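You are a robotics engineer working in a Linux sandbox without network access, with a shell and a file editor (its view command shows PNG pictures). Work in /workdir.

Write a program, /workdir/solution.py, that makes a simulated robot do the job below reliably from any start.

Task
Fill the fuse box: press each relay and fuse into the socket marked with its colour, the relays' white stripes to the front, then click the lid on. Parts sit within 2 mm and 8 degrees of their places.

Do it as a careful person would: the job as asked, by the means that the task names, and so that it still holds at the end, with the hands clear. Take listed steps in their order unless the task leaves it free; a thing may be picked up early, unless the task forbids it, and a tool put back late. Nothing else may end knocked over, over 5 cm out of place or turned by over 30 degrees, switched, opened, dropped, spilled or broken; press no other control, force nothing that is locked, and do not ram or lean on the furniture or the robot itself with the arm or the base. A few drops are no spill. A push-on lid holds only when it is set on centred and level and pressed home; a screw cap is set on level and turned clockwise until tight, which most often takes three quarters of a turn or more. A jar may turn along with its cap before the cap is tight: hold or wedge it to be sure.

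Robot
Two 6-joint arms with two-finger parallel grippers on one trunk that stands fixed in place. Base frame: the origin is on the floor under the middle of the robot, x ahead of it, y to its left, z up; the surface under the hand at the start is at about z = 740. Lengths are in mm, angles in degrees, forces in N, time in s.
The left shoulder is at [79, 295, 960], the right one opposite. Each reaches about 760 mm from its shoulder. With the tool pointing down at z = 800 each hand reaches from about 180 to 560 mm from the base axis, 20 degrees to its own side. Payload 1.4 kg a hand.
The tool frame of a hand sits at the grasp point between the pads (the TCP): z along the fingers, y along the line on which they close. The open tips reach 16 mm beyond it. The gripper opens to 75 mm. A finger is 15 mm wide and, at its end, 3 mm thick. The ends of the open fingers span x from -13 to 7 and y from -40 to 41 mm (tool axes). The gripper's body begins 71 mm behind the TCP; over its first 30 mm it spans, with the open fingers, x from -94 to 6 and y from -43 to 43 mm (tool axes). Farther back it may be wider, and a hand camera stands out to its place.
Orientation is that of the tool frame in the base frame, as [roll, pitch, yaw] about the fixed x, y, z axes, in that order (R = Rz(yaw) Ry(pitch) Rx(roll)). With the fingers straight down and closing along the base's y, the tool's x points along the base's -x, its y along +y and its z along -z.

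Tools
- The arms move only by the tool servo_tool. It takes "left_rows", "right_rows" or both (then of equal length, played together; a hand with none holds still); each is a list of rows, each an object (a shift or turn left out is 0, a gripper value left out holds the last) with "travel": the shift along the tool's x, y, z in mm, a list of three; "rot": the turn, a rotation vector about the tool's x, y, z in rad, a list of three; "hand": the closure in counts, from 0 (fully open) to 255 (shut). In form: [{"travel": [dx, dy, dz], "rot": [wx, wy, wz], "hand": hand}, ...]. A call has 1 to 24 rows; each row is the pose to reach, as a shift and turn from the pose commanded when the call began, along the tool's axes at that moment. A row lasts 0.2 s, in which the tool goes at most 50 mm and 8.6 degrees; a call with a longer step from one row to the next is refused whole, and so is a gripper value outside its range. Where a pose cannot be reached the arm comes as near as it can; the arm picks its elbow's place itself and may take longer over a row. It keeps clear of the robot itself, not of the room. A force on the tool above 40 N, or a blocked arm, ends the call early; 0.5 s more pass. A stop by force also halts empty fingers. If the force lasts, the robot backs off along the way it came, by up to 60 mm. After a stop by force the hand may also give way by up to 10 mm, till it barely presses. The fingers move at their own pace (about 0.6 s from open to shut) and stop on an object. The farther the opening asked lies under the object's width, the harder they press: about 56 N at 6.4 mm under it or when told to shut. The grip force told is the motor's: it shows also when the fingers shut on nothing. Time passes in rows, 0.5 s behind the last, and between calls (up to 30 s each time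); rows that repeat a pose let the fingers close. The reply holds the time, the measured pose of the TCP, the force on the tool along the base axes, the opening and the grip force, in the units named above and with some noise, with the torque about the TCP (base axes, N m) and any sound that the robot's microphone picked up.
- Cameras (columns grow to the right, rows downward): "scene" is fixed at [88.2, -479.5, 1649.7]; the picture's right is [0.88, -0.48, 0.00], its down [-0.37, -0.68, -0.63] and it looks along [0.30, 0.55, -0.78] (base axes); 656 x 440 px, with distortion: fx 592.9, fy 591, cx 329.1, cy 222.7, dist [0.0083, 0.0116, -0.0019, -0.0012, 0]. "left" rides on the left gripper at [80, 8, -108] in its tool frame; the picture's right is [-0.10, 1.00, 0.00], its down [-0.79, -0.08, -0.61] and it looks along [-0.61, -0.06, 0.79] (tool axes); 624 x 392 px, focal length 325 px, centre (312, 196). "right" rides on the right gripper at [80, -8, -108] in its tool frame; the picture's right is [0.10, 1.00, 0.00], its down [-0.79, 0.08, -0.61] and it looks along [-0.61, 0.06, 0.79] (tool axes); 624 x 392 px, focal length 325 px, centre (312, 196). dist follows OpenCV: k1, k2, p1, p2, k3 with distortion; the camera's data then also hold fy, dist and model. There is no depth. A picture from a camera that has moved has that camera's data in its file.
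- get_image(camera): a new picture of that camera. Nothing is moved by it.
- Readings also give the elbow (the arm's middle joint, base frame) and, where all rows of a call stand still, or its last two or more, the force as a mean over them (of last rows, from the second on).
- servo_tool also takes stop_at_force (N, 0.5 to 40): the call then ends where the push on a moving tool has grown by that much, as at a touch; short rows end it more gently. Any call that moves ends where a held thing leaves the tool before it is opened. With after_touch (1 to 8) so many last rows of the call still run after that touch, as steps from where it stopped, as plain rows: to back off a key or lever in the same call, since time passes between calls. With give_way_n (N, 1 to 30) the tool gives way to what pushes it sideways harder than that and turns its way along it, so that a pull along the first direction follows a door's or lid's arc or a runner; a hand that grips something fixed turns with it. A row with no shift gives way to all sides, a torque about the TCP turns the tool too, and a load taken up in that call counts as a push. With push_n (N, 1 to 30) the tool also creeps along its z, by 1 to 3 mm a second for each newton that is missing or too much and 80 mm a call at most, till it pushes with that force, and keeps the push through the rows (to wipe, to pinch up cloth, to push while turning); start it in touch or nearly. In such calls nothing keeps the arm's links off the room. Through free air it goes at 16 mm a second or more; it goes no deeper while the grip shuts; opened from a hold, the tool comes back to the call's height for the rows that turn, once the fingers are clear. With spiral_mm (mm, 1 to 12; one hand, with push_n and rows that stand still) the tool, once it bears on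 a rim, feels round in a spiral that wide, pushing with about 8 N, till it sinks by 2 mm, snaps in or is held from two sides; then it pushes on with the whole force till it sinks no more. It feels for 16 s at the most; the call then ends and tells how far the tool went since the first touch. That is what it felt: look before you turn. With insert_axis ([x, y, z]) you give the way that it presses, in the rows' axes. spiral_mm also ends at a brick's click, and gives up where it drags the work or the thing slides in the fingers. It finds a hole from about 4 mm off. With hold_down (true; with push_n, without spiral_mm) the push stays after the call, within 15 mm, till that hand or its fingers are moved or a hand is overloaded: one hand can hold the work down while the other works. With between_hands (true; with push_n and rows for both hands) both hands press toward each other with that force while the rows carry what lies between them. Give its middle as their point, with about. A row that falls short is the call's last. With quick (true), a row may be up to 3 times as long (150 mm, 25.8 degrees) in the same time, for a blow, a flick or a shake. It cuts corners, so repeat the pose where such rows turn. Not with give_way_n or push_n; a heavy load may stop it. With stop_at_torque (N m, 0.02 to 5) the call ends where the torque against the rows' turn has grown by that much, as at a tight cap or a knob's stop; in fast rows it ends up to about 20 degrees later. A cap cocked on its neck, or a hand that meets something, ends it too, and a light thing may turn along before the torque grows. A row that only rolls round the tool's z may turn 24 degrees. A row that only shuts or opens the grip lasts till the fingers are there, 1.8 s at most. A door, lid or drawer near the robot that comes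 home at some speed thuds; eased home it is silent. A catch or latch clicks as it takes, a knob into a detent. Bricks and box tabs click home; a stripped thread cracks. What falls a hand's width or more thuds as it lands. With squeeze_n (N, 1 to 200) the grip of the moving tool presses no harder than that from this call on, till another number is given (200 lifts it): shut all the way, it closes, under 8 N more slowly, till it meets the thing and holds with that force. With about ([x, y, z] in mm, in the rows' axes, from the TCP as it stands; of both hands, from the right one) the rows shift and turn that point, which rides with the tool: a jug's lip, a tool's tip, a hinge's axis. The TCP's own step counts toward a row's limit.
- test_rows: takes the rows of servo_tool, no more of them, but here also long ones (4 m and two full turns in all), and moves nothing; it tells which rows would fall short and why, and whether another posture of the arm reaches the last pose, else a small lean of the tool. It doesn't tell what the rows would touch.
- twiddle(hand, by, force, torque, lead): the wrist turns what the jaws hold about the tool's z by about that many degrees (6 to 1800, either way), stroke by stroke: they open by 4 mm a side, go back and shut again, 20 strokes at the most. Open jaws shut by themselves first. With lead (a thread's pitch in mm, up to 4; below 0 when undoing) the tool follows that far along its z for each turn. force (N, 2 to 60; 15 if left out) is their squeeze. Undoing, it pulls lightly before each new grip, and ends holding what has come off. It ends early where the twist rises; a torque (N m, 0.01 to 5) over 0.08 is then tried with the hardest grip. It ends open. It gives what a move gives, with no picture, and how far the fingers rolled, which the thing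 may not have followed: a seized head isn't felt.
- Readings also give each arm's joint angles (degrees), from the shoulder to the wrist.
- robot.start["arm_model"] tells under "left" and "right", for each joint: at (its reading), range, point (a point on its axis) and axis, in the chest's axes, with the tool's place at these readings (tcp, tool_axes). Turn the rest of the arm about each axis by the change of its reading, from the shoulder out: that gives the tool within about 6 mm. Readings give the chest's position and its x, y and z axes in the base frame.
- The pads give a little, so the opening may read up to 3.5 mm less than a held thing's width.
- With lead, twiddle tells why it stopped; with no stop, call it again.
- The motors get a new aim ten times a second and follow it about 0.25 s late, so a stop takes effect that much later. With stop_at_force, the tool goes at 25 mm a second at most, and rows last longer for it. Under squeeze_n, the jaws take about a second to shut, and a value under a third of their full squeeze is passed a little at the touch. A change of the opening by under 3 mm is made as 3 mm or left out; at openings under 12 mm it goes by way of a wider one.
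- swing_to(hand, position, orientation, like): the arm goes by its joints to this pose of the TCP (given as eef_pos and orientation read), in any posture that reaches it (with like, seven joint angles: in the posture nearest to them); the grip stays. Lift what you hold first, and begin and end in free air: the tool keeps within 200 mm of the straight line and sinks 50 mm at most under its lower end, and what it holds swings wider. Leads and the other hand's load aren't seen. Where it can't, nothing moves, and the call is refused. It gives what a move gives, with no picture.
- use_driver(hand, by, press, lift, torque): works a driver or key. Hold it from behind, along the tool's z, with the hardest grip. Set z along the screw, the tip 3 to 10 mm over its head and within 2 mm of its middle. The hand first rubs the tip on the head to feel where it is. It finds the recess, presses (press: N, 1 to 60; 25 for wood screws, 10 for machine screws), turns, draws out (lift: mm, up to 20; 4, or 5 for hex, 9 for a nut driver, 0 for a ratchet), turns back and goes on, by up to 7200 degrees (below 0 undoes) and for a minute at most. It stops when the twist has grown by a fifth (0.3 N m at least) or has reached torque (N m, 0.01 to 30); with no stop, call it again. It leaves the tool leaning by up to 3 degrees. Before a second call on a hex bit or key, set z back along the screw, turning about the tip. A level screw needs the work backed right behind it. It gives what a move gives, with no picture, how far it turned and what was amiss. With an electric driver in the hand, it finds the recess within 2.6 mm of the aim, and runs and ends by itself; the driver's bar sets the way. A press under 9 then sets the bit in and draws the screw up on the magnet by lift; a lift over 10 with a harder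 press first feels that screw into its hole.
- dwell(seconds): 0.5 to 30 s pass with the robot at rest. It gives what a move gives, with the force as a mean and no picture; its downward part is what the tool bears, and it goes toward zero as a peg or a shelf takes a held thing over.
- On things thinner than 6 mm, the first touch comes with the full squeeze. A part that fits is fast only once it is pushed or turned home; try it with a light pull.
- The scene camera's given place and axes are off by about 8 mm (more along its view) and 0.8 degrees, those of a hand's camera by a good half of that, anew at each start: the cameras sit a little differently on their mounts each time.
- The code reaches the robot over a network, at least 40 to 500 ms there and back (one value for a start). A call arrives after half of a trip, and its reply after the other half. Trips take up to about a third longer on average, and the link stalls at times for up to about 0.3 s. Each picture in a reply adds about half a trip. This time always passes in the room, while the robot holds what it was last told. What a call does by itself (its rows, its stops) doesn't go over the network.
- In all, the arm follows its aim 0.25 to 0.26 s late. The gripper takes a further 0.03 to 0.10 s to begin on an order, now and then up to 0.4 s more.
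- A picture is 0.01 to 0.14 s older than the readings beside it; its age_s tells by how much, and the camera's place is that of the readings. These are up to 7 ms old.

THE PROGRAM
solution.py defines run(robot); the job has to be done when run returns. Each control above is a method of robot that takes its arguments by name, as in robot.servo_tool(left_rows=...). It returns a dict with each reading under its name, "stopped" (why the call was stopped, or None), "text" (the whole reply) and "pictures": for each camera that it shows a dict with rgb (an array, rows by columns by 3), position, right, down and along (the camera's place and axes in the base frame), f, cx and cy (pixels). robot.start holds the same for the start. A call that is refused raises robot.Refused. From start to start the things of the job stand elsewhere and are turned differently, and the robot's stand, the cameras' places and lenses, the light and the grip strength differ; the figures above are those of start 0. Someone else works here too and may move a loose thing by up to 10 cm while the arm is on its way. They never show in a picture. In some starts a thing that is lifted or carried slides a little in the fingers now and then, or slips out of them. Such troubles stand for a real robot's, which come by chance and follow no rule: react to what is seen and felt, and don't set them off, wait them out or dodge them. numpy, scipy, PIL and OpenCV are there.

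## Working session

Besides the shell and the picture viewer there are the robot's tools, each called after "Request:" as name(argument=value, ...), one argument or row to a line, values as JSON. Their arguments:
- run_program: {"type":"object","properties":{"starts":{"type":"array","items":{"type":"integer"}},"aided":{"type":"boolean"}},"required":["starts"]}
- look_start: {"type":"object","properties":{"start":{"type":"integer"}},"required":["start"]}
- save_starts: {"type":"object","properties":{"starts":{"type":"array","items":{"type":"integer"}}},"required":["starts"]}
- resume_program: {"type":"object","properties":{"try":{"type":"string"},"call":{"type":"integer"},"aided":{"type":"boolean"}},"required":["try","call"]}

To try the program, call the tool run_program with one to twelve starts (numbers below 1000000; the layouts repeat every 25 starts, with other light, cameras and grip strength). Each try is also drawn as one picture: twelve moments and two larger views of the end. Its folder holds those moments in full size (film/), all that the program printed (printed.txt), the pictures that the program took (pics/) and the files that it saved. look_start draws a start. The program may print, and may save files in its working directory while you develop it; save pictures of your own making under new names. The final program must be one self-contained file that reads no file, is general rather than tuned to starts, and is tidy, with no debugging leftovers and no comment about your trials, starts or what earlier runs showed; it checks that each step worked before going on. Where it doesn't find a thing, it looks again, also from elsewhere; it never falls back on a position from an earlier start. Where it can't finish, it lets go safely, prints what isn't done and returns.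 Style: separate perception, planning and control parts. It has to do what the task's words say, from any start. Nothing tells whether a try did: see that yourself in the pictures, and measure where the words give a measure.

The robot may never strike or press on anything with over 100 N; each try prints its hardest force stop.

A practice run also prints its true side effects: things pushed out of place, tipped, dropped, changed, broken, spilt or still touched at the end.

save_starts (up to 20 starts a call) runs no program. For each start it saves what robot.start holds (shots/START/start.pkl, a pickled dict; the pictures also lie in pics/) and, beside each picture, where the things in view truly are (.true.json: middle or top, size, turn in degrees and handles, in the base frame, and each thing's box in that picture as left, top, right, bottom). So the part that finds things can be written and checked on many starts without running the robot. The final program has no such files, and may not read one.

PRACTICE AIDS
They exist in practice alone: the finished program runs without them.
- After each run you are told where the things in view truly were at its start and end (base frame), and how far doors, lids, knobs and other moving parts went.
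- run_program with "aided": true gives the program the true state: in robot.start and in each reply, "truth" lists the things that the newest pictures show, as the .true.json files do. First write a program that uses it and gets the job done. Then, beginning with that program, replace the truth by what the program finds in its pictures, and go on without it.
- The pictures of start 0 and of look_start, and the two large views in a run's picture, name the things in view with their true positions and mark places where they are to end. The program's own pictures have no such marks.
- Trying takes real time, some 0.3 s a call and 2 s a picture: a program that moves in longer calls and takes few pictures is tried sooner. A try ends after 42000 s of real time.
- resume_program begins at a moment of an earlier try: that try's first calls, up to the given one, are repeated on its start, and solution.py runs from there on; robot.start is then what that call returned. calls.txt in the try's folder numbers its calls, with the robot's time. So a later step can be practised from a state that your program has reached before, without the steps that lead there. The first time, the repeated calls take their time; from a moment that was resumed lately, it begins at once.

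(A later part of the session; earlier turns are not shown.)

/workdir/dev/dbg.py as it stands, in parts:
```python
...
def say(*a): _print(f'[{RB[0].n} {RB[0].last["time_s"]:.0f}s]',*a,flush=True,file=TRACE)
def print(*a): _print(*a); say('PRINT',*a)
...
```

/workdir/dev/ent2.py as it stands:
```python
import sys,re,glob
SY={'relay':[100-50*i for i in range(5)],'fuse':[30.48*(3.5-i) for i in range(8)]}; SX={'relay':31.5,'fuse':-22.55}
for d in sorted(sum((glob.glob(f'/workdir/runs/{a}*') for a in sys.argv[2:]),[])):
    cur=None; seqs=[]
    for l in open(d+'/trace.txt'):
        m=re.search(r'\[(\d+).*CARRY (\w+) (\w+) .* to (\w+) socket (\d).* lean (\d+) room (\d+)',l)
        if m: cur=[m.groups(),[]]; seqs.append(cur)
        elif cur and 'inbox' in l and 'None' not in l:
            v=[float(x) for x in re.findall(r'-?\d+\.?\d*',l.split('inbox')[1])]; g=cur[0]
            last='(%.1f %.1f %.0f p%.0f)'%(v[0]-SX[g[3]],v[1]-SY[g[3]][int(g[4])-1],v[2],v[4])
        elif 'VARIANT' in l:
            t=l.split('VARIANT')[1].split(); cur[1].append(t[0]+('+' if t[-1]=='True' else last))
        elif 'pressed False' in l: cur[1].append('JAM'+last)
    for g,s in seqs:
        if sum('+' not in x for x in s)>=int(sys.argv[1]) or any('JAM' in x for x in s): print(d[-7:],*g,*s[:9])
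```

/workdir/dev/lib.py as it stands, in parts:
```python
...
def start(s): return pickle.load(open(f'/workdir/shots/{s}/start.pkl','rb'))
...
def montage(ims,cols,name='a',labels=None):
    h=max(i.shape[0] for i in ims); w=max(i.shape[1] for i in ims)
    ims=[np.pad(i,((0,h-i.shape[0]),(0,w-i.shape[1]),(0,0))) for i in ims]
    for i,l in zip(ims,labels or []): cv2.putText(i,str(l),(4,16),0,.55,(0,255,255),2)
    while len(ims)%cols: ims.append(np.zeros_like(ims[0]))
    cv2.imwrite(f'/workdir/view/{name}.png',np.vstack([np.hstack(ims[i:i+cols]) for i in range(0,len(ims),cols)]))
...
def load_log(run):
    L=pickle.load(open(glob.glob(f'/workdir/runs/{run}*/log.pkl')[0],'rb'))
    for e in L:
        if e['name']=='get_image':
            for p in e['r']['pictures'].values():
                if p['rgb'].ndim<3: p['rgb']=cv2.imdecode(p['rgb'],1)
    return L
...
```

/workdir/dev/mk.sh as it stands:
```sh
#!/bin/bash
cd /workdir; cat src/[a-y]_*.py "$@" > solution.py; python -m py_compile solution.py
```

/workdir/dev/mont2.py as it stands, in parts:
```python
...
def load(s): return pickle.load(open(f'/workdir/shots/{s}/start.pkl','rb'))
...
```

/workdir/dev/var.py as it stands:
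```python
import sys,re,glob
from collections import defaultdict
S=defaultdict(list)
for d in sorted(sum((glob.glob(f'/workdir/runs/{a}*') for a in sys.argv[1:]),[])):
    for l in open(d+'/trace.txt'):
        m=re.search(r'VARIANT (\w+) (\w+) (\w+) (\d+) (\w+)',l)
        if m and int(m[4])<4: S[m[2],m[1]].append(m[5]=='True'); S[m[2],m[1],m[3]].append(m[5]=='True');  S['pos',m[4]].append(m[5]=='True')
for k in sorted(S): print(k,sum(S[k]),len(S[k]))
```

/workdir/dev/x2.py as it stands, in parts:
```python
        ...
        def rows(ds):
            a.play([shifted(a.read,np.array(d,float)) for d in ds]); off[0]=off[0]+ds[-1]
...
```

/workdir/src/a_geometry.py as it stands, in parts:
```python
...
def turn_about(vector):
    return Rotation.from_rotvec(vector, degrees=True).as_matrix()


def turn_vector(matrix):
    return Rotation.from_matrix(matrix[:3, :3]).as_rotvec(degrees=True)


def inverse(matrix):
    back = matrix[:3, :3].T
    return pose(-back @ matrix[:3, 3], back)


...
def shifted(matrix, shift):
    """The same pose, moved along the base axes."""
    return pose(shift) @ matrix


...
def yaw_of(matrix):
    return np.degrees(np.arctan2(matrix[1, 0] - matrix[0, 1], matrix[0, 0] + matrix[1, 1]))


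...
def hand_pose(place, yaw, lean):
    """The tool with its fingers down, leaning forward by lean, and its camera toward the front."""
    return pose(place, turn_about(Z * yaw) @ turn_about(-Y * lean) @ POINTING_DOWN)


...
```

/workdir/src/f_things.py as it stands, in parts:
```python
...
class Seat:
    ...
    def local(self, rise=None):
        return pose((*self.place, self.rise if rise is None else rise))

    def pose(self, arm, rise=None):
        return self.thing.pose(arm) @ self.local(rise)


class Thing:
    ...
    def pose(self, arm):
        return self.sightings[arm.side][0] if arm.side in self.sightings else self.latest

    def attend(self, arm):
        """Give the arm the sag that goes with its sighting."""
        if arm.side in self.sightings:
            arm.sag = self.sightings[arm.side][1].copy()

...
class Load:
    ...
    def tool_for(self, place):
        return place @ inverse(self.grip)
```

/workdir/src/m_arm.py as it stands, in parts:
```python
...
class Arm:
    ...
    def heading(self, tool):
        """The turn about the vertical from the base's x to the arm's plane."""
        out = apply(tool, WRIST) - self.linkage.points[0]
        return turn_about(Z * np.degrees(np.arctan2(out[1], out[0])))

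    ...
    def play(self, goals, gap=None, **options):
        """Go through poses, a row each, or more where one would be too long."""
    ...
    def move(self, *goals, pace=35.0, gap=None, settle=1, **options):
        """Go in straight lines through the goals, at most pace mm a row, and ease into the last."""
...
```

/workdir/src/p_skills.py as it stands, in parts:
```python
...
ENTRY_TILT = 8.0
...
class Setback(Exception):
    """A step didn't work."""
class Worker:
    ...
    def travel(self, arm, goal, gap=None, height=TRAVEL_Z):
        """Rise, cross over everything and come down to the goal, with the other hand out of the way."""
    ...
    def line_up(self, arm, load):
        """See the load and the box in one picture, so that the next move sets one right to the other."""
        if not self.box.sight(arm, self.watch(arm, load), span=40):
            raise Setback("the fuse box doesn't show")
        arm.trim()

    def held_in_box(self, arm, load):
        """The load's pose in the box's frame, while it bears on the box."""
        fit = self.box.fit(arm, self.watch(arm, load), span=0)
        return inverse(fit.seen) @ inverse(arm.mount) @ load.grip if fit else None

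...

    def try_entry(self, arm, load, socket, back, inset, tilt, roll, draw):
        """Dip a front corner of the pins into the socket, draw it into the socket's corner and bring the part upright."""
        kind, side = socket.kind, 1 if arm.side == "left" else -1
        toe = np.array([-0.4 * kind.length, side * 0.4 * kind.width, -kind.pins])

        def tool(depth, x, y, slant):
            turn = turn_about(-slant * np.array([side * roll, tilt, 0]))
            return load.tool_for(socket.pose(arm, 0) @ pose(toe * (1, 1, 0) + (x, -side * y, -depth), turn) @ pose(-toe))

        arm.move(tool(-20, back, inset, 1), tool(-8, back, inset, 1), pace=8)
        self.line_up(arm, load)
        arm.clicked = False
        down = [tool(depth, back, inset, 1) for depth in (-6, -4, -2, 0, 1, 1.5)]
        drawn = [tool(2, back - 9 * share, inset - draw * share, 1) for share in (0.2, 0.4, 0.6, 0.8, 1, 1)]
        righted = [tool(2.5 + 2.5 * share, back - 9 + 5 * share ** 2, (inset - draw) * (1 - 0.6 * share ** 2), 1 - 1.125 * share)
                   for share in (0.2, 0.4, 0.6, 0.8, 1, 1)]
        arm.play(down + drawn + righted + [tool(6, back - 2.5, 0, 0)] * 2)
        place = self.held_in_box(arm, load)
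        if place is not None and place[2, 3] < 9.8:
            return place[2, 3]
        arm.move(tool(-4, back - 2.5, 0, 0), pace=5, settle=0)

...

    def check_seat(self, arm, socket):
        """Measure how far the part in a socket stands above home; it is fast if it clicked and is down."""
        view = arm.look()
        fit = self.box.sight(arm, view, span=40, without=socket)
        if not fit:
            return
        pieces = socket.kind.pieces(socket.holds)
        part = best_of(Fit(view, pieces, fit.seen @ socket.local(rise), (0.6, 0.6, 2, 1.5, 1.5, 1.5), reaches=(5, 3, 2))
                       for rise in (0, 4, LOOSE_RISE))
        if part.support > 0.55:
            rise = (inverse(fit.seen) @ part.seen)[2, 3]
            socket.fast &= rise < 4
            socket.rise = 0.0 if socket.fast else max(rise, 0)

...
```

```bash
cd /workdir; python - <<'E'
s=open('src/p_skills.py').read()
a=s.index('    def try_entry(self'); b=s.index('    def check_seat')
s=s[:a]+'''    def try_entry(self, arm, load, socket, back, aside, tilt=ENTRY_TILT, draw=9.0):
        """Set the front pins down behind their holes, then draw them in while the part comes upright.

        aside is the command's sideways lead that keeps the draw straight. Gives the part's pose in the socket.
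        """
        toe = pose((-0.4 * socket.kind.length, 0, -socket.kind.pins))

        def tool(depth, drawn, slant):
            shift = toe[:3, 3] * X + (back - drawn * draw, drawn * aside, -depth)
            return load.tool_for(socket.pose(arm, 0) @ pose(shift, turn_about(-Y * slant * tilt)) @ inverse(toe))

        arm.move(tool(-20, 0, 1), tool(-8, 0, 1), pace=8)
        self.line_up(arm, load)
        arm.clicked = False
        shares = (0.2, 0.4, 0.6, 0.8, 1, 1)
        arm.play([tool(depth, 0, 1) for depth in (-6, -4, -2, 0, 1, 1.5)] + [tool(2, share, 1) for share in shares]
                 + [tool(2.5 + 2.5 * share, 1 - 0.55 * share ** 2, 1 - 1.125 * share) for share in shares]
                 + [tool(6, 2.5 / draw, 0)] * 2)
        place = self.held_in_box(arm, load)
        return place if place is None else inverse(socket.local(0)) @ place

    def enter(self, arm, load, socket):
        pass

'''+s[b:]
open('src/p_skills.py','w').write(s)
E
cat > dev/z_ent.py <<'E'

VAR={'E':(2.5,8,9),'F':(2.5,12,9),'G':(2.5,8,7),'H':(1.8,12,7)}
_cnt=[0]
def _enter(w,arm,load,socket):
    w.box.attend(arm)
    w.travel(arm, load.tool_for(socket.pose(arm, socket.kind.pins + 26)))
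    w.line_up(arm, load)
    h=yaw_of(arm.heading(arm.tool)); tn=-np.tan(np.radians(h-12*np.sign(h)))
    names=list(VAR); _cnt[0]+=1; k=_cnt[0]%len(names); names=names[k:]+names[:k]; fb=0
    for i,n in enumerate(names+['E','F']*5):
        back,tilt,draw=VAR[n]
        r=w.try_entry(arm,load,socket,back,tn*draw+fb,tilt,draw)
        ok=r is not None and r[2,3]<9.8
        say('VARIANT',n,socket.kind.name,arm.side,i,ok)
        if ok and i>=len(names)-1: return r[2,3]
        if not ok and r is not None and i>=3: fb-=0.7*r[1,3]
        arm.move(shifted(arm.goal,Z*(12 if ok else 10)),pace=5,settle=0)
    raise Setback('no entry')
Worker.enter=_enter
_survey=Worker.survey
def _s(w):
    a=w.arms[0]; k=int(a.robot.start['left_eef_pos'][0]*10)%1000; out=[]
    a.move(hand_pose((380,250,900),0,20))
    ys=(-50,50,150,220,290,360,440)
    for y in ys:
      for z in (757,785,860):
        for lean,yaw in [(0,0),(20,0),(36,0),(54,0),(20,30),(20,-30),(36,30),(36,-30),(-36,-90),(-36,90),(-36,-120),(0,-90),(0,60),(54,-90),(54,-45)][(RUNK[0]%2)::2]:
            xs=np.arange(430,195,-10); rows=[]
            for x in xs:
                st=inverse(a.aim)@hand_pose((x,y,z),yaw,lean); rows.append({'travel':st[:3,3].tolist(),'rot':np.radians(turn_vector(st)).tolist()})
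            r=a.robot.r.test_rows(left_rows=rows); out.append((y,z,lean,yaw,r['text'].split('\n')[0]))
    pickle.dump((out,{k:v for k,v in a.robot.start.items() if k!='pictures'}),open('map.pkl','wb'))
    _survey(w)
RUNK=[0]
def _s2(w):
    RUNK[0]=int(round(w.arms[0].robot.start['left_eef_pos'][0]*10)); _s(w)
Worker.survey=_s2
def _cl(w): pass
Worker.close_lid=_cl
def _ph(w,a,s,l): pass
Worker.push_home=_ph
E
dev/mk.sh dev/dbg.py dev/z_ent.py; python - <<'E'
import pickle
for s in (10,12,15,16,18,19): print(int(round(pickle.load(open(f'/workdir/shots/{s}/start.pkl','rb'))['left_eef_pos'][0]*10))%2)
E
```

```text
0
0
1
0
1
0
```

Request:
run_program(
  starts=[9,12,13,15,18,19],
)

```text
start 9: the program ran to its end; ended at 170 s after 239 calls; force stops 0; side effects: none; picture: runs/019_start9/film.png
truly, at the start (base frame, mm): grey relay middle [330.0, 175.0, 767.0], turned -69.0 degrees; black relay middle [351.0, 121.0, 767.0], turned -69.0 degrees; purple relay middle [374.0, 223.0, 767.0], turned -69.0 degrees; black relay middle [395.0, 168.0, 767.0], turned -69.0 degrees; grey relay middle [309.0, 229.0, 767.0], turned -69.0 degrees; orange fuse middle [609.0, -209.0, 765.0], turned -81.0 degrees; yellow fuse middle [552.0, -219.0, 765.0], turned -81.0 degrees; blue fuse middle [632.0, -346.0, 765.0], turned -81.0 degrees; green fuse middle [567.0, -310.0, 765.0], turned -81.0 degrees; red fuse middle [624.0, -300.0, 765.0], turned -81.0 degrees; yellow fuse middle [559.0, -264.0, 765.0], turned -81.0 degrees; orange fuse middle [617.0, -255.0, 765.0], turned -81.0 degrees; green fuse middle [574.0, -355.0, 765.0], turned -81.0 degrees; fuse box lid middle [578.0, 358.0, 773.0], turned -64.0 degrees; relay holder middle [357.0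, 185.0, 750.0], turned -69.0 degrees; scrap tray middle [405.0, -770.0, 754.0], turned -90.0 degrees
truly, at the end (base frame, mm): grey relay middle [330.0, 175.0, 767.0], turned -69.0 degrees; black relay middle [351.0, 121.0, 767.0], turned -69.0 degrees; purple relay middle [374.0, 223.0, 767.0], turned -69.0 degrees; black relay middle [395.0, 168.0, 767.0], turned -69.0 degrees; grey relay middle [309.0, 229.0, 767.0], turned -69.0 degrees; orange fuse middle [609.0, -209.0, 765.0], turned -81.0 degrees; yellow fuse middle [552.0, -219.0, 765.0], turned -81.0 degrees; blue fuse middle [632.0, -346.0, 765.0], turned -81.0 degrees; green fuse middle [567.0, -310.0, 765.0], turned -81.0 degrees; red fuse middle [624.0, -300.0, 765.0], turned -81.0 degrees; yellow fuse middle [559.0, -264.0, 765.0], turned -81.0 degrees; orange fuse middle [617.0, -255.0, 765.0], turned -81.0 degrees; green fuse middle [574.0, -355.0, 765.0], turned -81.0 degrees; fuse box lid middle [578.0, 358.0, 773.0], turned -64.0 degrees; relay holder middle [357.0, 185.0, 750.0], turned -69.0 degrees; fuse holder middle [592.0, -282.0, 750.0], turned -81.0 degrees
the fingers missed at the relay holder
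the fingers missed at the relay holder
the fingers missed at the relay holder
the fingers missed at the relay holder
the fingers missed at the relay holder
the fingers missed at the relay holder

start 12: the program ran to its end; ended at 1211 s after 787 calls; force stops 0; side effects: none; picture: runs/019_start12/film.png
truly, at the start (base frame, mm): grey relay middle [384.0, 282.0, 767.0], turned -65.0 degrees; black relay middle [408.0, 229.0, 767.0], turned -65.0 degrees; purple relay middle [424.0, 333.0, 767.0], turned -65.0 degrees; black relay middle [448.0, 280.0, 767.0], turned -65.0 degrees; grey relay middle [359.0, 334.0, 767.0], turned -65.0 degrees; orange fuse middle [399.0, -138.0, 765.0], turned -55.0 degrees; yellow fuse middle [352.0, -172.0, 765.0], turned -55.0 degrees; blue fuse middle [479.0, -251.0, 765.0], turned -55.0 degrees; green fuse middle [405.0, -247.0, 765.0], turned -55.0 degrees; red fuse middle [453.0, -213.0, 765.0], turned -55.0 degrees; yellow fuse middle [379.0, -210.0, 765.0], turned -55.0 degrees; orange fuse middle [426.0, -176.0, 765.0], turned -55.0 degrees; green fuse middle [432.0, -284.0, 765.0], turned -55.0 degrees; fuse box lid middle [611.0, 367.0, 773.0], turned -101.0 degrees; relay holder middle [410.0, 294.0, 750.0], turned -65.0 degrees; fuse holder middle [416.0, -211.0, 750.0], turned -55.0 degrees
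truly, at the end (base frame, mm): grey relay middle [552.0, -80.0, 784.0], turned -90.0 degrees; black relay middle [552.0, -30.0, 784.0], turned -91.0 degrees; purple relay middle [552.0, 20.0, 784.0], turned -91.0 degrees; black relay middle [552.0, 70.0, 784.0], turned -91.0 degrees; grey relay middle [552.0, 120.0, 784.0], turned -91.0 degrees; orange fuse middle [498.0, 127.0, 781.0], turned -90.0 degrees; yellow fuse middle [498.0, 96.0, 781.0], turned -90.0 degrees; blue fuse middle [498.0, 66.0, 781.0], turned -90.0 degrees; green fuse middle [498.0, 35.0, 781.0], turned -90.0 degrees; red fuse middle [498.0, 5.0, 781.0], turned -90.0 degrees; yellow fuse middle [498.0, -26.0, 781.0], turned -90.0 degrees; orange fuse middle [498.0, -56.0, 781.0], turned -90.0 degrees; green fuse middle [498.0, -87.0, 781.0], turned -90.0 degrees; fuse box lid middle [611.0, 367.0, 773.0], turned -101.0 degrees; relay holder middle [410.0, 294.0, 750.0], turned -65.0 degrees; fuse holder middle [416.0, -211.0, 750.0], turned -54.0 degrees

start 13: the program ran to its end; ended at 1104 s after 748 calls; force stops 0; side effects: none; picture: runs/019_start13/film.png
truly, at the start (base frame, mm): grey relay middle [444.0, 302.0, 767.0], turned -97.0 degrees; black relay middle [436.0, 244.0, 767.0], turned -97.0 degrees; purple relay middle [505.0, 323.0, 767.0], turned -97.0 degrees; black relay middle [498.0, 266.0, 767.0], turned -97.0 degrees; grey relay middle [451.0, 360.0, 767.0], turned -97.0 degrees; orange fuse middle [396.0, -174.0, 765.0], turned -64.0 degrees; yellow fuse middle [344.0, -199.0, 765.0], turned -64.0 degrees; blue fuse middle [456.0, -299.0, 765.0], turned -64.0 degrees; green fuse middle [384.0, -282.0, 765.0], turned -64.0 degrees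; red fuse middle [436.0, -257.0, 765.0], turned -64.0 degrees; yellow fuse middle [364.0, -241.0, 765.0], turned -64.0 degrees; orange fuse middle [416.0, -216.0, 765.0], turned -64.0 degrees; green fuse middle [403.0, -324.0, 765.0], turned -64.0 degrees; fuse box lid middle [627.0, 311.0, 773.0], turned -96.0 degrees; relay holder middle [473.0, 298.0, 750.0], turned -97.0 degrees; fuse holder middle [400.0, -249.0, 750.0], turned -64.0 degrees
truly, at the end (base frame, mm): 
it slipped out of the fingers

start 15: the program ran to its end; ended at 998 s after 711 calls; force stops 0; side effects: none; picture: runs/019_start15/film.png
truly, at the start (base frame, mm): grey relay middle [426.0, 272.0, 767.0], turned -95.0 degrees; black relay middle [420.0, 214.0, 767.0], turned -95.0 degrees; purple relay middle [486.0, 295.0, 767.0], turned -95.0 degrees; black relay middle [481.0, 237.0, 767.0], turned -95.0 degrees; grey relay middle [431.0, 330.0, 767.0], turned -95.0 degrees; orange fuse middle [508.0, -192.0, 765.0], turned -99.0 degrees; yellow fuse middle [450.0, -183.0, 765.0], turned -99.0 degrees; blue fuse middle [486.0, -329.0, 765.0], turned -99.0 degrees; green fuse middle [436.0, -274.0, 765.0], turned -99.0 degrees; red fuse middle [493.0, -283.0, 765.0], turned -99.0 degrees; yellow fuse middle [443.0, -229.0, 765.0], turned -99.0 degrees; orange fuse middle [500.0, -238.0, 765.0], turned -99.0 degrees; green fuse middle [429.0, -320.0, 765.0], turned -99.0 degrees; fuse box lid middle [610.0, 303.0, 773.0], turned -93.0 degrees; relay holder middle [454.0, 269.0, 750.0], turned -95.0 degrees; fuse holder middle [468.0, -256.0, 750.0], turned -99.0 degrees
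truly, at the end (base frame, mm): grey relay middle [552.0, -80.0, 784.0], turned -90.0 degrees; black relay middle [552.0, -30.0, 784.0], turned -91.0 degrees; purple relay middle [552.0, 20.0, 784.0], turned -90.0 degrees; black relay middle [552.0, 70.0, 784.0], turned -90.0 degrees; grey relay middle [552.0, 120.0, 784.0], turned -91.0 degrees; orange fuse middle [498.0, 127.0, 781.0], turned -90.0 degrees; yellow fuse middle [498.0, 96.0, 781.0], turned -90.0 degrees; blue fuse middle [498.0, 66.0, 781.0], turned -90.0 degrees; green fuse middle [498.0, 35.0, 781.0], turned -90.0 degrees; red fuse middle [498.0, 5.0, 781.0], turned -90.0 degrees; yellow fuse middle [498.0, -26.0, 781.0], turned -90.0 degrees; orange fuse middle [498.0, -56.0, 781.0], turned -90.0 degrees; green fuse middle [498.0, -87.0, 781.0], turned -90.0 degrees; fuse box lid middle [610.0, 303.0, 773.0], turned -93.0 degrees; relay holder middle [454.0, 269.0, 750.0], turned -95.0 degrees; fuse holder middle [468.0, -256.0, 750.0], turned -99.0 degrees

start 18: the program ran to its end; ended at 1185 s after 793 calls; force stops 0; side effects: none; picture: runs/019_start18/film.png
truly, at the start (base frame, mm): grey relay middle [383.0, 254.0, 767.0], turned -54.0 degrees; black relay middle [417.0, 207.0, 767.0], turned -54.0 degrees; purple relay middle [413.0, 311.0, 767.0], turned -54.0 degrees; black relay middle [447.0, 265.0, 767.0], turned -54.0 degrees; grey relay middle [349.0, 301.0, 767.0], turned -54.0 degrees; orange fuse middle [548.0, -263.0, 765.0], turned -127.0 degrees; yellow fuse middle [502.0, -228.0, 765.0], turned -127.0 degrees; blue fuse middle [464.0, -373.0, 765.0], turned -127.0 degrees; green fuse middle [446.0, -301.0, 765.0], turned -127.0 degrees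; red fuse middle [492.0, -336.0, 765.0], turned -127.0 degrees; yellow fuse middle [474.0, -265.0, 765.0], turned -127.0 degrees; orange fuse middle [520.0, -300.0, 765.0], turned -127.0 degrees; green fuse middle [418.0, -338.0, 765.0], turned -127.0 degrees; fuse box lid middle [605.0, 350.0, 773.0], turned -90.0 degrees; relay holder middle [407.0, 271.0, 750.0], turned -54.0 degrees; fuse holder middle [483.0, -301.0, 750.0], turned -127.0 degrees
truly, at the end (base frame, mm): grey relay middle [553.0, -80.0, 784.0], turned -90.0 degrees; black relay middle [552.0, -30.0, 784.0], turned -90.0 degrees; purple relay middle [552.0, 20.0, 783.0], turned -90.0 degrees; black relay middle [552.0, 70.0, 784.0], turned -91.0 degrees; grey relay middle [552.0, 120.0, 783.0], turned -90.0 degrees; orange fuse middle [498.0, 127.0, 781.0], turned -90.0 degrees; yellow fuse middle [498.0, 96.0, 781.0], turned -90.0 degrees; blue fuse middle [498.0, 66.0, 781.0], turned -90.0 degrees; green fuse middle [498.0, 35.0, 781.0], turned -90.0 degrees; red fuse middle [498.0, 5.0, 781.0], turned -90.0 degrees; yellow fuse middle [498.0, -26.0, 781.0], turned -90.0 degrees; orange fuse middle [498.0, -56.0, 781.0], turned -90.0 degrees; green fuse middle [498.0, -87.0, 781.0], turned -90.0 degrees; fuse box lid middle [605.0, 350.0, 773.0], turned -90.0 degrees; relay holder middle [407.0, 270.0, 750.0], turned -54.0 degrees; fuse holder middle [483.0, -300.0, 750.0], turned -128.0 degrees

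start 19: the program ran to its end; ended at 1018 s after 697 calls; force stops 0; side effects: none; picture: runs/019_start19/film.png
truly, at the start (base frame, mm): grey relay middle [418.0, 339.0, 767.0], turned -94.0 degrees; black relay middle [414.0, 281.0, 767.0], turned -94.0 degrees; purple relay middle [478.0, 364.0, 767.0], turned -94.0 degrees; black relay middle [474.0, 307.0, 767.0], turned -94.0 degrees; grey relay middle [422.0, 397.0, 767.0], turned -94.0 degrees; orange fuse middle [394.0, -66.0, 765.0], turned -73.0 degrees; yellow fuse middle [339.0, -83.0, 765.0], turned -73.0 degrees; blue fuse middle [434.0, -198.0, 765.0], turned -73.0 degrees; green fuse middle [366.0, -171.0, 765.0], turned -73.0 degrees; red fuse middle [421.0, -154.0, 765.0], turned -73.0 degrees; yellow fuse middle [352.0, -127.0, 765.0], turned -73.0 degrees; orange fuse middle [408.0, -110.0, 765.0], turned -73.0 degrees; green fuse middle [379.0, -215.0, 765.0], turned -73.0 degrees; fuse box lid middle [610.0, 395.0, 773.0], turned -80.0 degrees; relay holder middle [447.0, 337.0, 750.0], turned -94.0 degrees; scrap tray middle [405.0, -720.0, 754.0], turned -90.0 degrees
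truly, at the end (base frame, mm): grey relay middle [552.0, 170.0, 783.0], turned -90.0 degrees; black relay middle [552.0, 20.0, 783.0], turned -90.0 degrees; purple relay middle [552.0, 70.0, 784.0], turned -91.0 degrees; black relay middle [552.0, 120.0, 783.0], turned -90.0 degrees; grey relay middle [552.0, -30.0, 784.0], turned -90.0 degrees; orange fuse middle [498.0, 177.0, 781.0], turned -90.0 degrees; yellow fuse middle [498.0, 146.0, 781.0], turned -90.0 degrees; blue fuse middle [498.0, 116.0, 781.0], turned -90.0 degrees; green fuse middle [498.0, 85.0, 781.0], turned -90.0 degrees; red fuse middle [498.0, 55.0, 781.0], turned -90.0 degrees; yellow fuse middle [498.0, 24.0, 781.0], turned -90.0 degrees; orange fuse middle [498.0, -6.0, 781.0], turned -90.0 degrees; green fuse middle [498.0, -37.0, 781.0], turned -90.0 degrees; fuse box lid middle [610.0, 395.0, 773.0], turned -80.0 degrees; relay holder middle [447.0, 337.0, 750.0], turned -94.0 degrees; fuse holder middle [387.0, -141.0, 750.0], turned -74.0 degrees
```

```bash
cd /workdir; python dev/var.py 019 | grep -v "left\|right"; python dev/ent2.py 2 019 | cut -c1-220; grep -v VARIANT runs/019_start9/trace.txt | sed -n 14,24p | cut -c1-220; grep -B12 -A6 "slipped" runs/019_start13/trace.txt | cut -c1-200; tail -3 runs/019_start13/trace.txt
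```

```text
('fuse', 'E') 32 49
('fuse', 'F') 40 49
('fuse', 'G') 41 49
('fuse', 'H') 44 49
('pos', '0') 68 82
('pos', '1') 74 82
('pos', '2') 72 82
('pos', '3') 73 82
('relay', 'E') 32 33
('relay', 'F') 33 33
('relay', 'G') 33 33
('relay', 'H') 32 33
start12 492 right yellow fuse 6 24 41 H(-2.3 -0.0 12 p1) E+ F(-1.4 0.0 12 p1) G+
start12 559 right green fuse 8 20 44 F(-2.5 1.0 11 p2) G+ H(-1.9 1.1 11 p0) E(-3.0 -0.8 11 p2) E(-2.2 -0.2 11 p2) F(-3.9 -0.5 11 p2) E(-3.3 0.2 11 p2) F(-2.9 0.9 12 p2) E+
start13 357 left yellow fuse 2 24 41 H+ E(0.4 -0.4 10 p-2) F+ G+ JAM(1.0 -0.3 9 p3)
start13 394 left yellow fuse 2 20 46 E(-0.3 -0.3 10 p1) F+ G(-2.4 -1.0 13 p4) H+
start13 427 right blue fuse 3 36 43 F+ G(0.4 -0.2 10 p-4) H+ E(1.9 -0.1 10 p-5) E+
start13 566 right green fuse 8 20 41 F(-4.3 0.9 12 p3) G(2.8 1.3 12 p2) H(-3.4 0.7 12 p3) E+
start15 419 right red fuse 5 24 37 F(-2.6 0.7 12 p-0) G(1.0 1.6 12 p-0) H+ E+
start15 519 right green fuse 8 20 43 E(-2.4 0.5 12 p2) F+ G+ H(-1.6 0.4 12 p2) E(-3.7 0.1 12 p3) F+
start18 590 right green fuse 8 20 39 G+ H(-2.4 -0.9 12 p2) E(-3.1 0.0 12 p2) F(-3.7 -0.5 11 p1) E(-3.6 -0.4 12 p2) F(-2.4 -0.9 11 p1) E(-2.3 1.0 12 p1) F+
start19 189 left orange fuse 1 36 39 G(2.1 -0.7 10 p-7) H+ E(2.1 -0.7 10 p-7) F+
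start19 330 right green fuse 4 32 32 G+ H+ E(0.5 0.0 10 p-0) F(1.7 -0.1 10 p-4) E(0.3 0.1 10 p-0) F(0.2 -0.0 10 p-0) E(0.8 0.0 10 p2) F(0.6 -0.0 10 p-0) E+
start19 427 right yellow fuse 6 28 39 E(-1.9 -1.3 12 p-1) F+ G(-3.1 -0.5 12 p4) H+
[15 84s]   see fuse holder right [ 589.16 -291.08  759.49   -0.     -0.      8.64] sup 0.97 438 sag [-1.79  0.95]
[15 84s] SURVEY ['grey', 'black', 'purple', 'black', 'grey', 'orange', 'yellow', 'blue', 'green', 'red', 'yellow', 'orange', 'green'] [['grey', 'grey', 'black', 'purple', 'black'], ['yellow', 'yellow', 'green', 'green', 
[15 84s] CARRY right grey from relay holder (-29, 58) to relay socket 5 (grey) lean 36 room 35
[18 92s]   see relay holder right [358.68 180.65 768.36   0.    -0.    20.93] sup 0.97 528 sag [-2.53  2.32]
[20 97s] REPLY ["right hand out of reach, approached as far as the arm can: row 3 (row 3: the arm would meet the robot's body; short by 6.0 mm and 0.0 degrees)"]
[21 97s]   see relay holder right [360.24 180.17 768.83  -0.     0.    20.96] sup 0.88 522 sag [-2.55  2.33]
[22 98s] REPLY ["right hand out of reach, approached as far as the arm can: row 1 (row 1: the arm would meet the robot's body; short by 4.0 mm and 0.0 degrees)"]
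[24 102s] PRINT the fingers missed at the relay holder
[24 102s] CARRY right grey from relay holder (-29, 58) to relay socket 5 (grey) lean 36 room 40
[27 105s]   see relay holder right [359.39 179.7  767.78   0.    -0.    21.  ] sup 0.94 283 sag [-2.44  2.32]
[29 108s] REPLY ["right hand out of reach, approached as far as the arm can: row 4 (row 4: the arm would meet the robot's body; short by 5.0 mm and 0.0 degrees)"]
[312 541s]   held [ 0.29 -0.63  0.48 -0.   -0.59 -0.42] sup 0.82 47
[312 541s]   inbox [-23.49 106.51   6.3    0.53   0.17  -1.  ] F [-1.1 -0.2  4.8] lead [ 0.09 -0.    0.64]
[312 541s] VARIANT E fuse left 3 True
[313 544s] REPLY ['heard: snap']
[314 545s]   pressed True [(308, -1.5), (309, 3.3), (311, 4.8), (313, 22.6), (314, 4.1)]
[317 548s]   see fuse box left [513.32  17.4  779.08  -0.     0.    -0.31] sup 0.92 1034 sag [-0.25  2.54]
[317 548s]   seat fuse socket 1 (orange) orange rise 0.0
[317 548s] CARRY right yellow from fuse holder (-29, 69) to fuse socket 6 (yellow) lean 20 room 34
[320 554s]   see fuse holder right [ 398.31 -257.37  759.17   -0.      0.     22.76] sup 0.86 367 sag [-2.36 -0.47]
[322 556s]   see fuse holder right [ 398.36 -258.36  759.05    0.     -0.     22.65] sup 0.87 447 sag [-2.4  -0.43]
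[324 560s]   took [-1.16  0.25  0.39  0.26 -0.24 -0.02] gap 8.0
[326 564s] REPLY ['stopped in row 10 (right hand): the held thing left the tool; the commanded pose is now the measured one']
[326 564s] PRINT it slipped out of the fingers
[326 564s] CARRY right yellow from fuse holder (-29, 23) to fuse socket 5 (red) lean 24 room 36
[328 567s]   see fuse holder right [ 400.59 -254.69  758.66   -0.      0.     23.18] sup 0.89 346 sag [-2.05 -0.64]
[330 569s]   see fuse holder right [ 399.82 -255.16  758.43    0.     -0.     23.11] sup 0.89 433 sag [-2.19 -0.55]
[332 572s]   took [ 0.   -0.14  0.77  0.17  0.2  -0.23] gap 7.7
[335 577s]   held [0.54 0.18 0.3  0.4  0.04 0.56] sup 0.87 55
[335 577s]   see fuse box right [524.11  10.92 777.5   -0.     0.    -2.82] sup 0.88 1236 sag [-2.89  0.95]
[599 1095s]   see fuse box right [527.39  11.82 777.34  -0.     0.    -2.71] sup 0.82 870 sag [-2.73  0.63]
[599 1095s]   seat fuse socket 8 (green) green rise 0.0
[601 1104s] END cpu 143 pictures 213
```

```bash
cd /workdir; python - <<'E'
exec(open('/workdir/dev/lib.py').read())
L=load_log('019_start13')
for e in L:
    if 323<=e['n']<=327 and e['name']=='servo_tool':
        r=e['r']; print(e['n'],r['time_s'],r['right_eef_pos'],r['right_finger_gap'],r['right_grip_force'],r['right_ft_force'],r['left_eef_pos'],len(e['kw'].get('right_rows',[])),r.get('heard'),r['stopped'])
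ims=[e['r']['pictures']['right']['rgb'][:,:,::-1] for e in L if e['name']=='get_image' and e['n'] in (328,335,599,595) and 'right' in e['r']['pictures']]
ims.append(cv2.imread(sorted(glob.glob('/workdir/runs/019_start13/film/*'))[-1]))
montage(ims[:2]+ims[-2:],2)
E
ls runs/019_start13/film
```

```text
323 558.4 [341.1, -199.1, 779.9] 23.7 0.1 [-2.1, -0.9, 2.1] [336.8, 361.3, 927.5] 6 None None
324 559.5 [342.4, -198.4, 780.2] 8.0 60.3 [-2.4, -0.2, 1.1] [336.8, 361.3, 927.5] 2 None None
325 561.1 [342.1, -198.5, 800.4] 7.7 60.5 [0.8, 0.2, -3.5] [336.8, 361.3, 927.5] 5 None None
326 564.1 [489.1, -30.7, 860.1] 0.0 45.5 [-0.4, 0.2, 0.4] [336.7, 361.4, 927.4] 13 None stopped in row 10 (right hand): the held thing left the tool; the commanded pose is now the measured one
327 567.2 [359.9, -240.8, 841.2] 25.0 0.0 [-0.1, -0.7, 2.7] [336.7, 361.4, 927.5] 11 None None
00_0s.png
01_38s.png
02_81s.png
03_120s.png
04_175s.png
05_248s.png
06_387s.png
07_544s.png
08_708s.png
09_827s.png
10_973s.png
11_1104s.png
```

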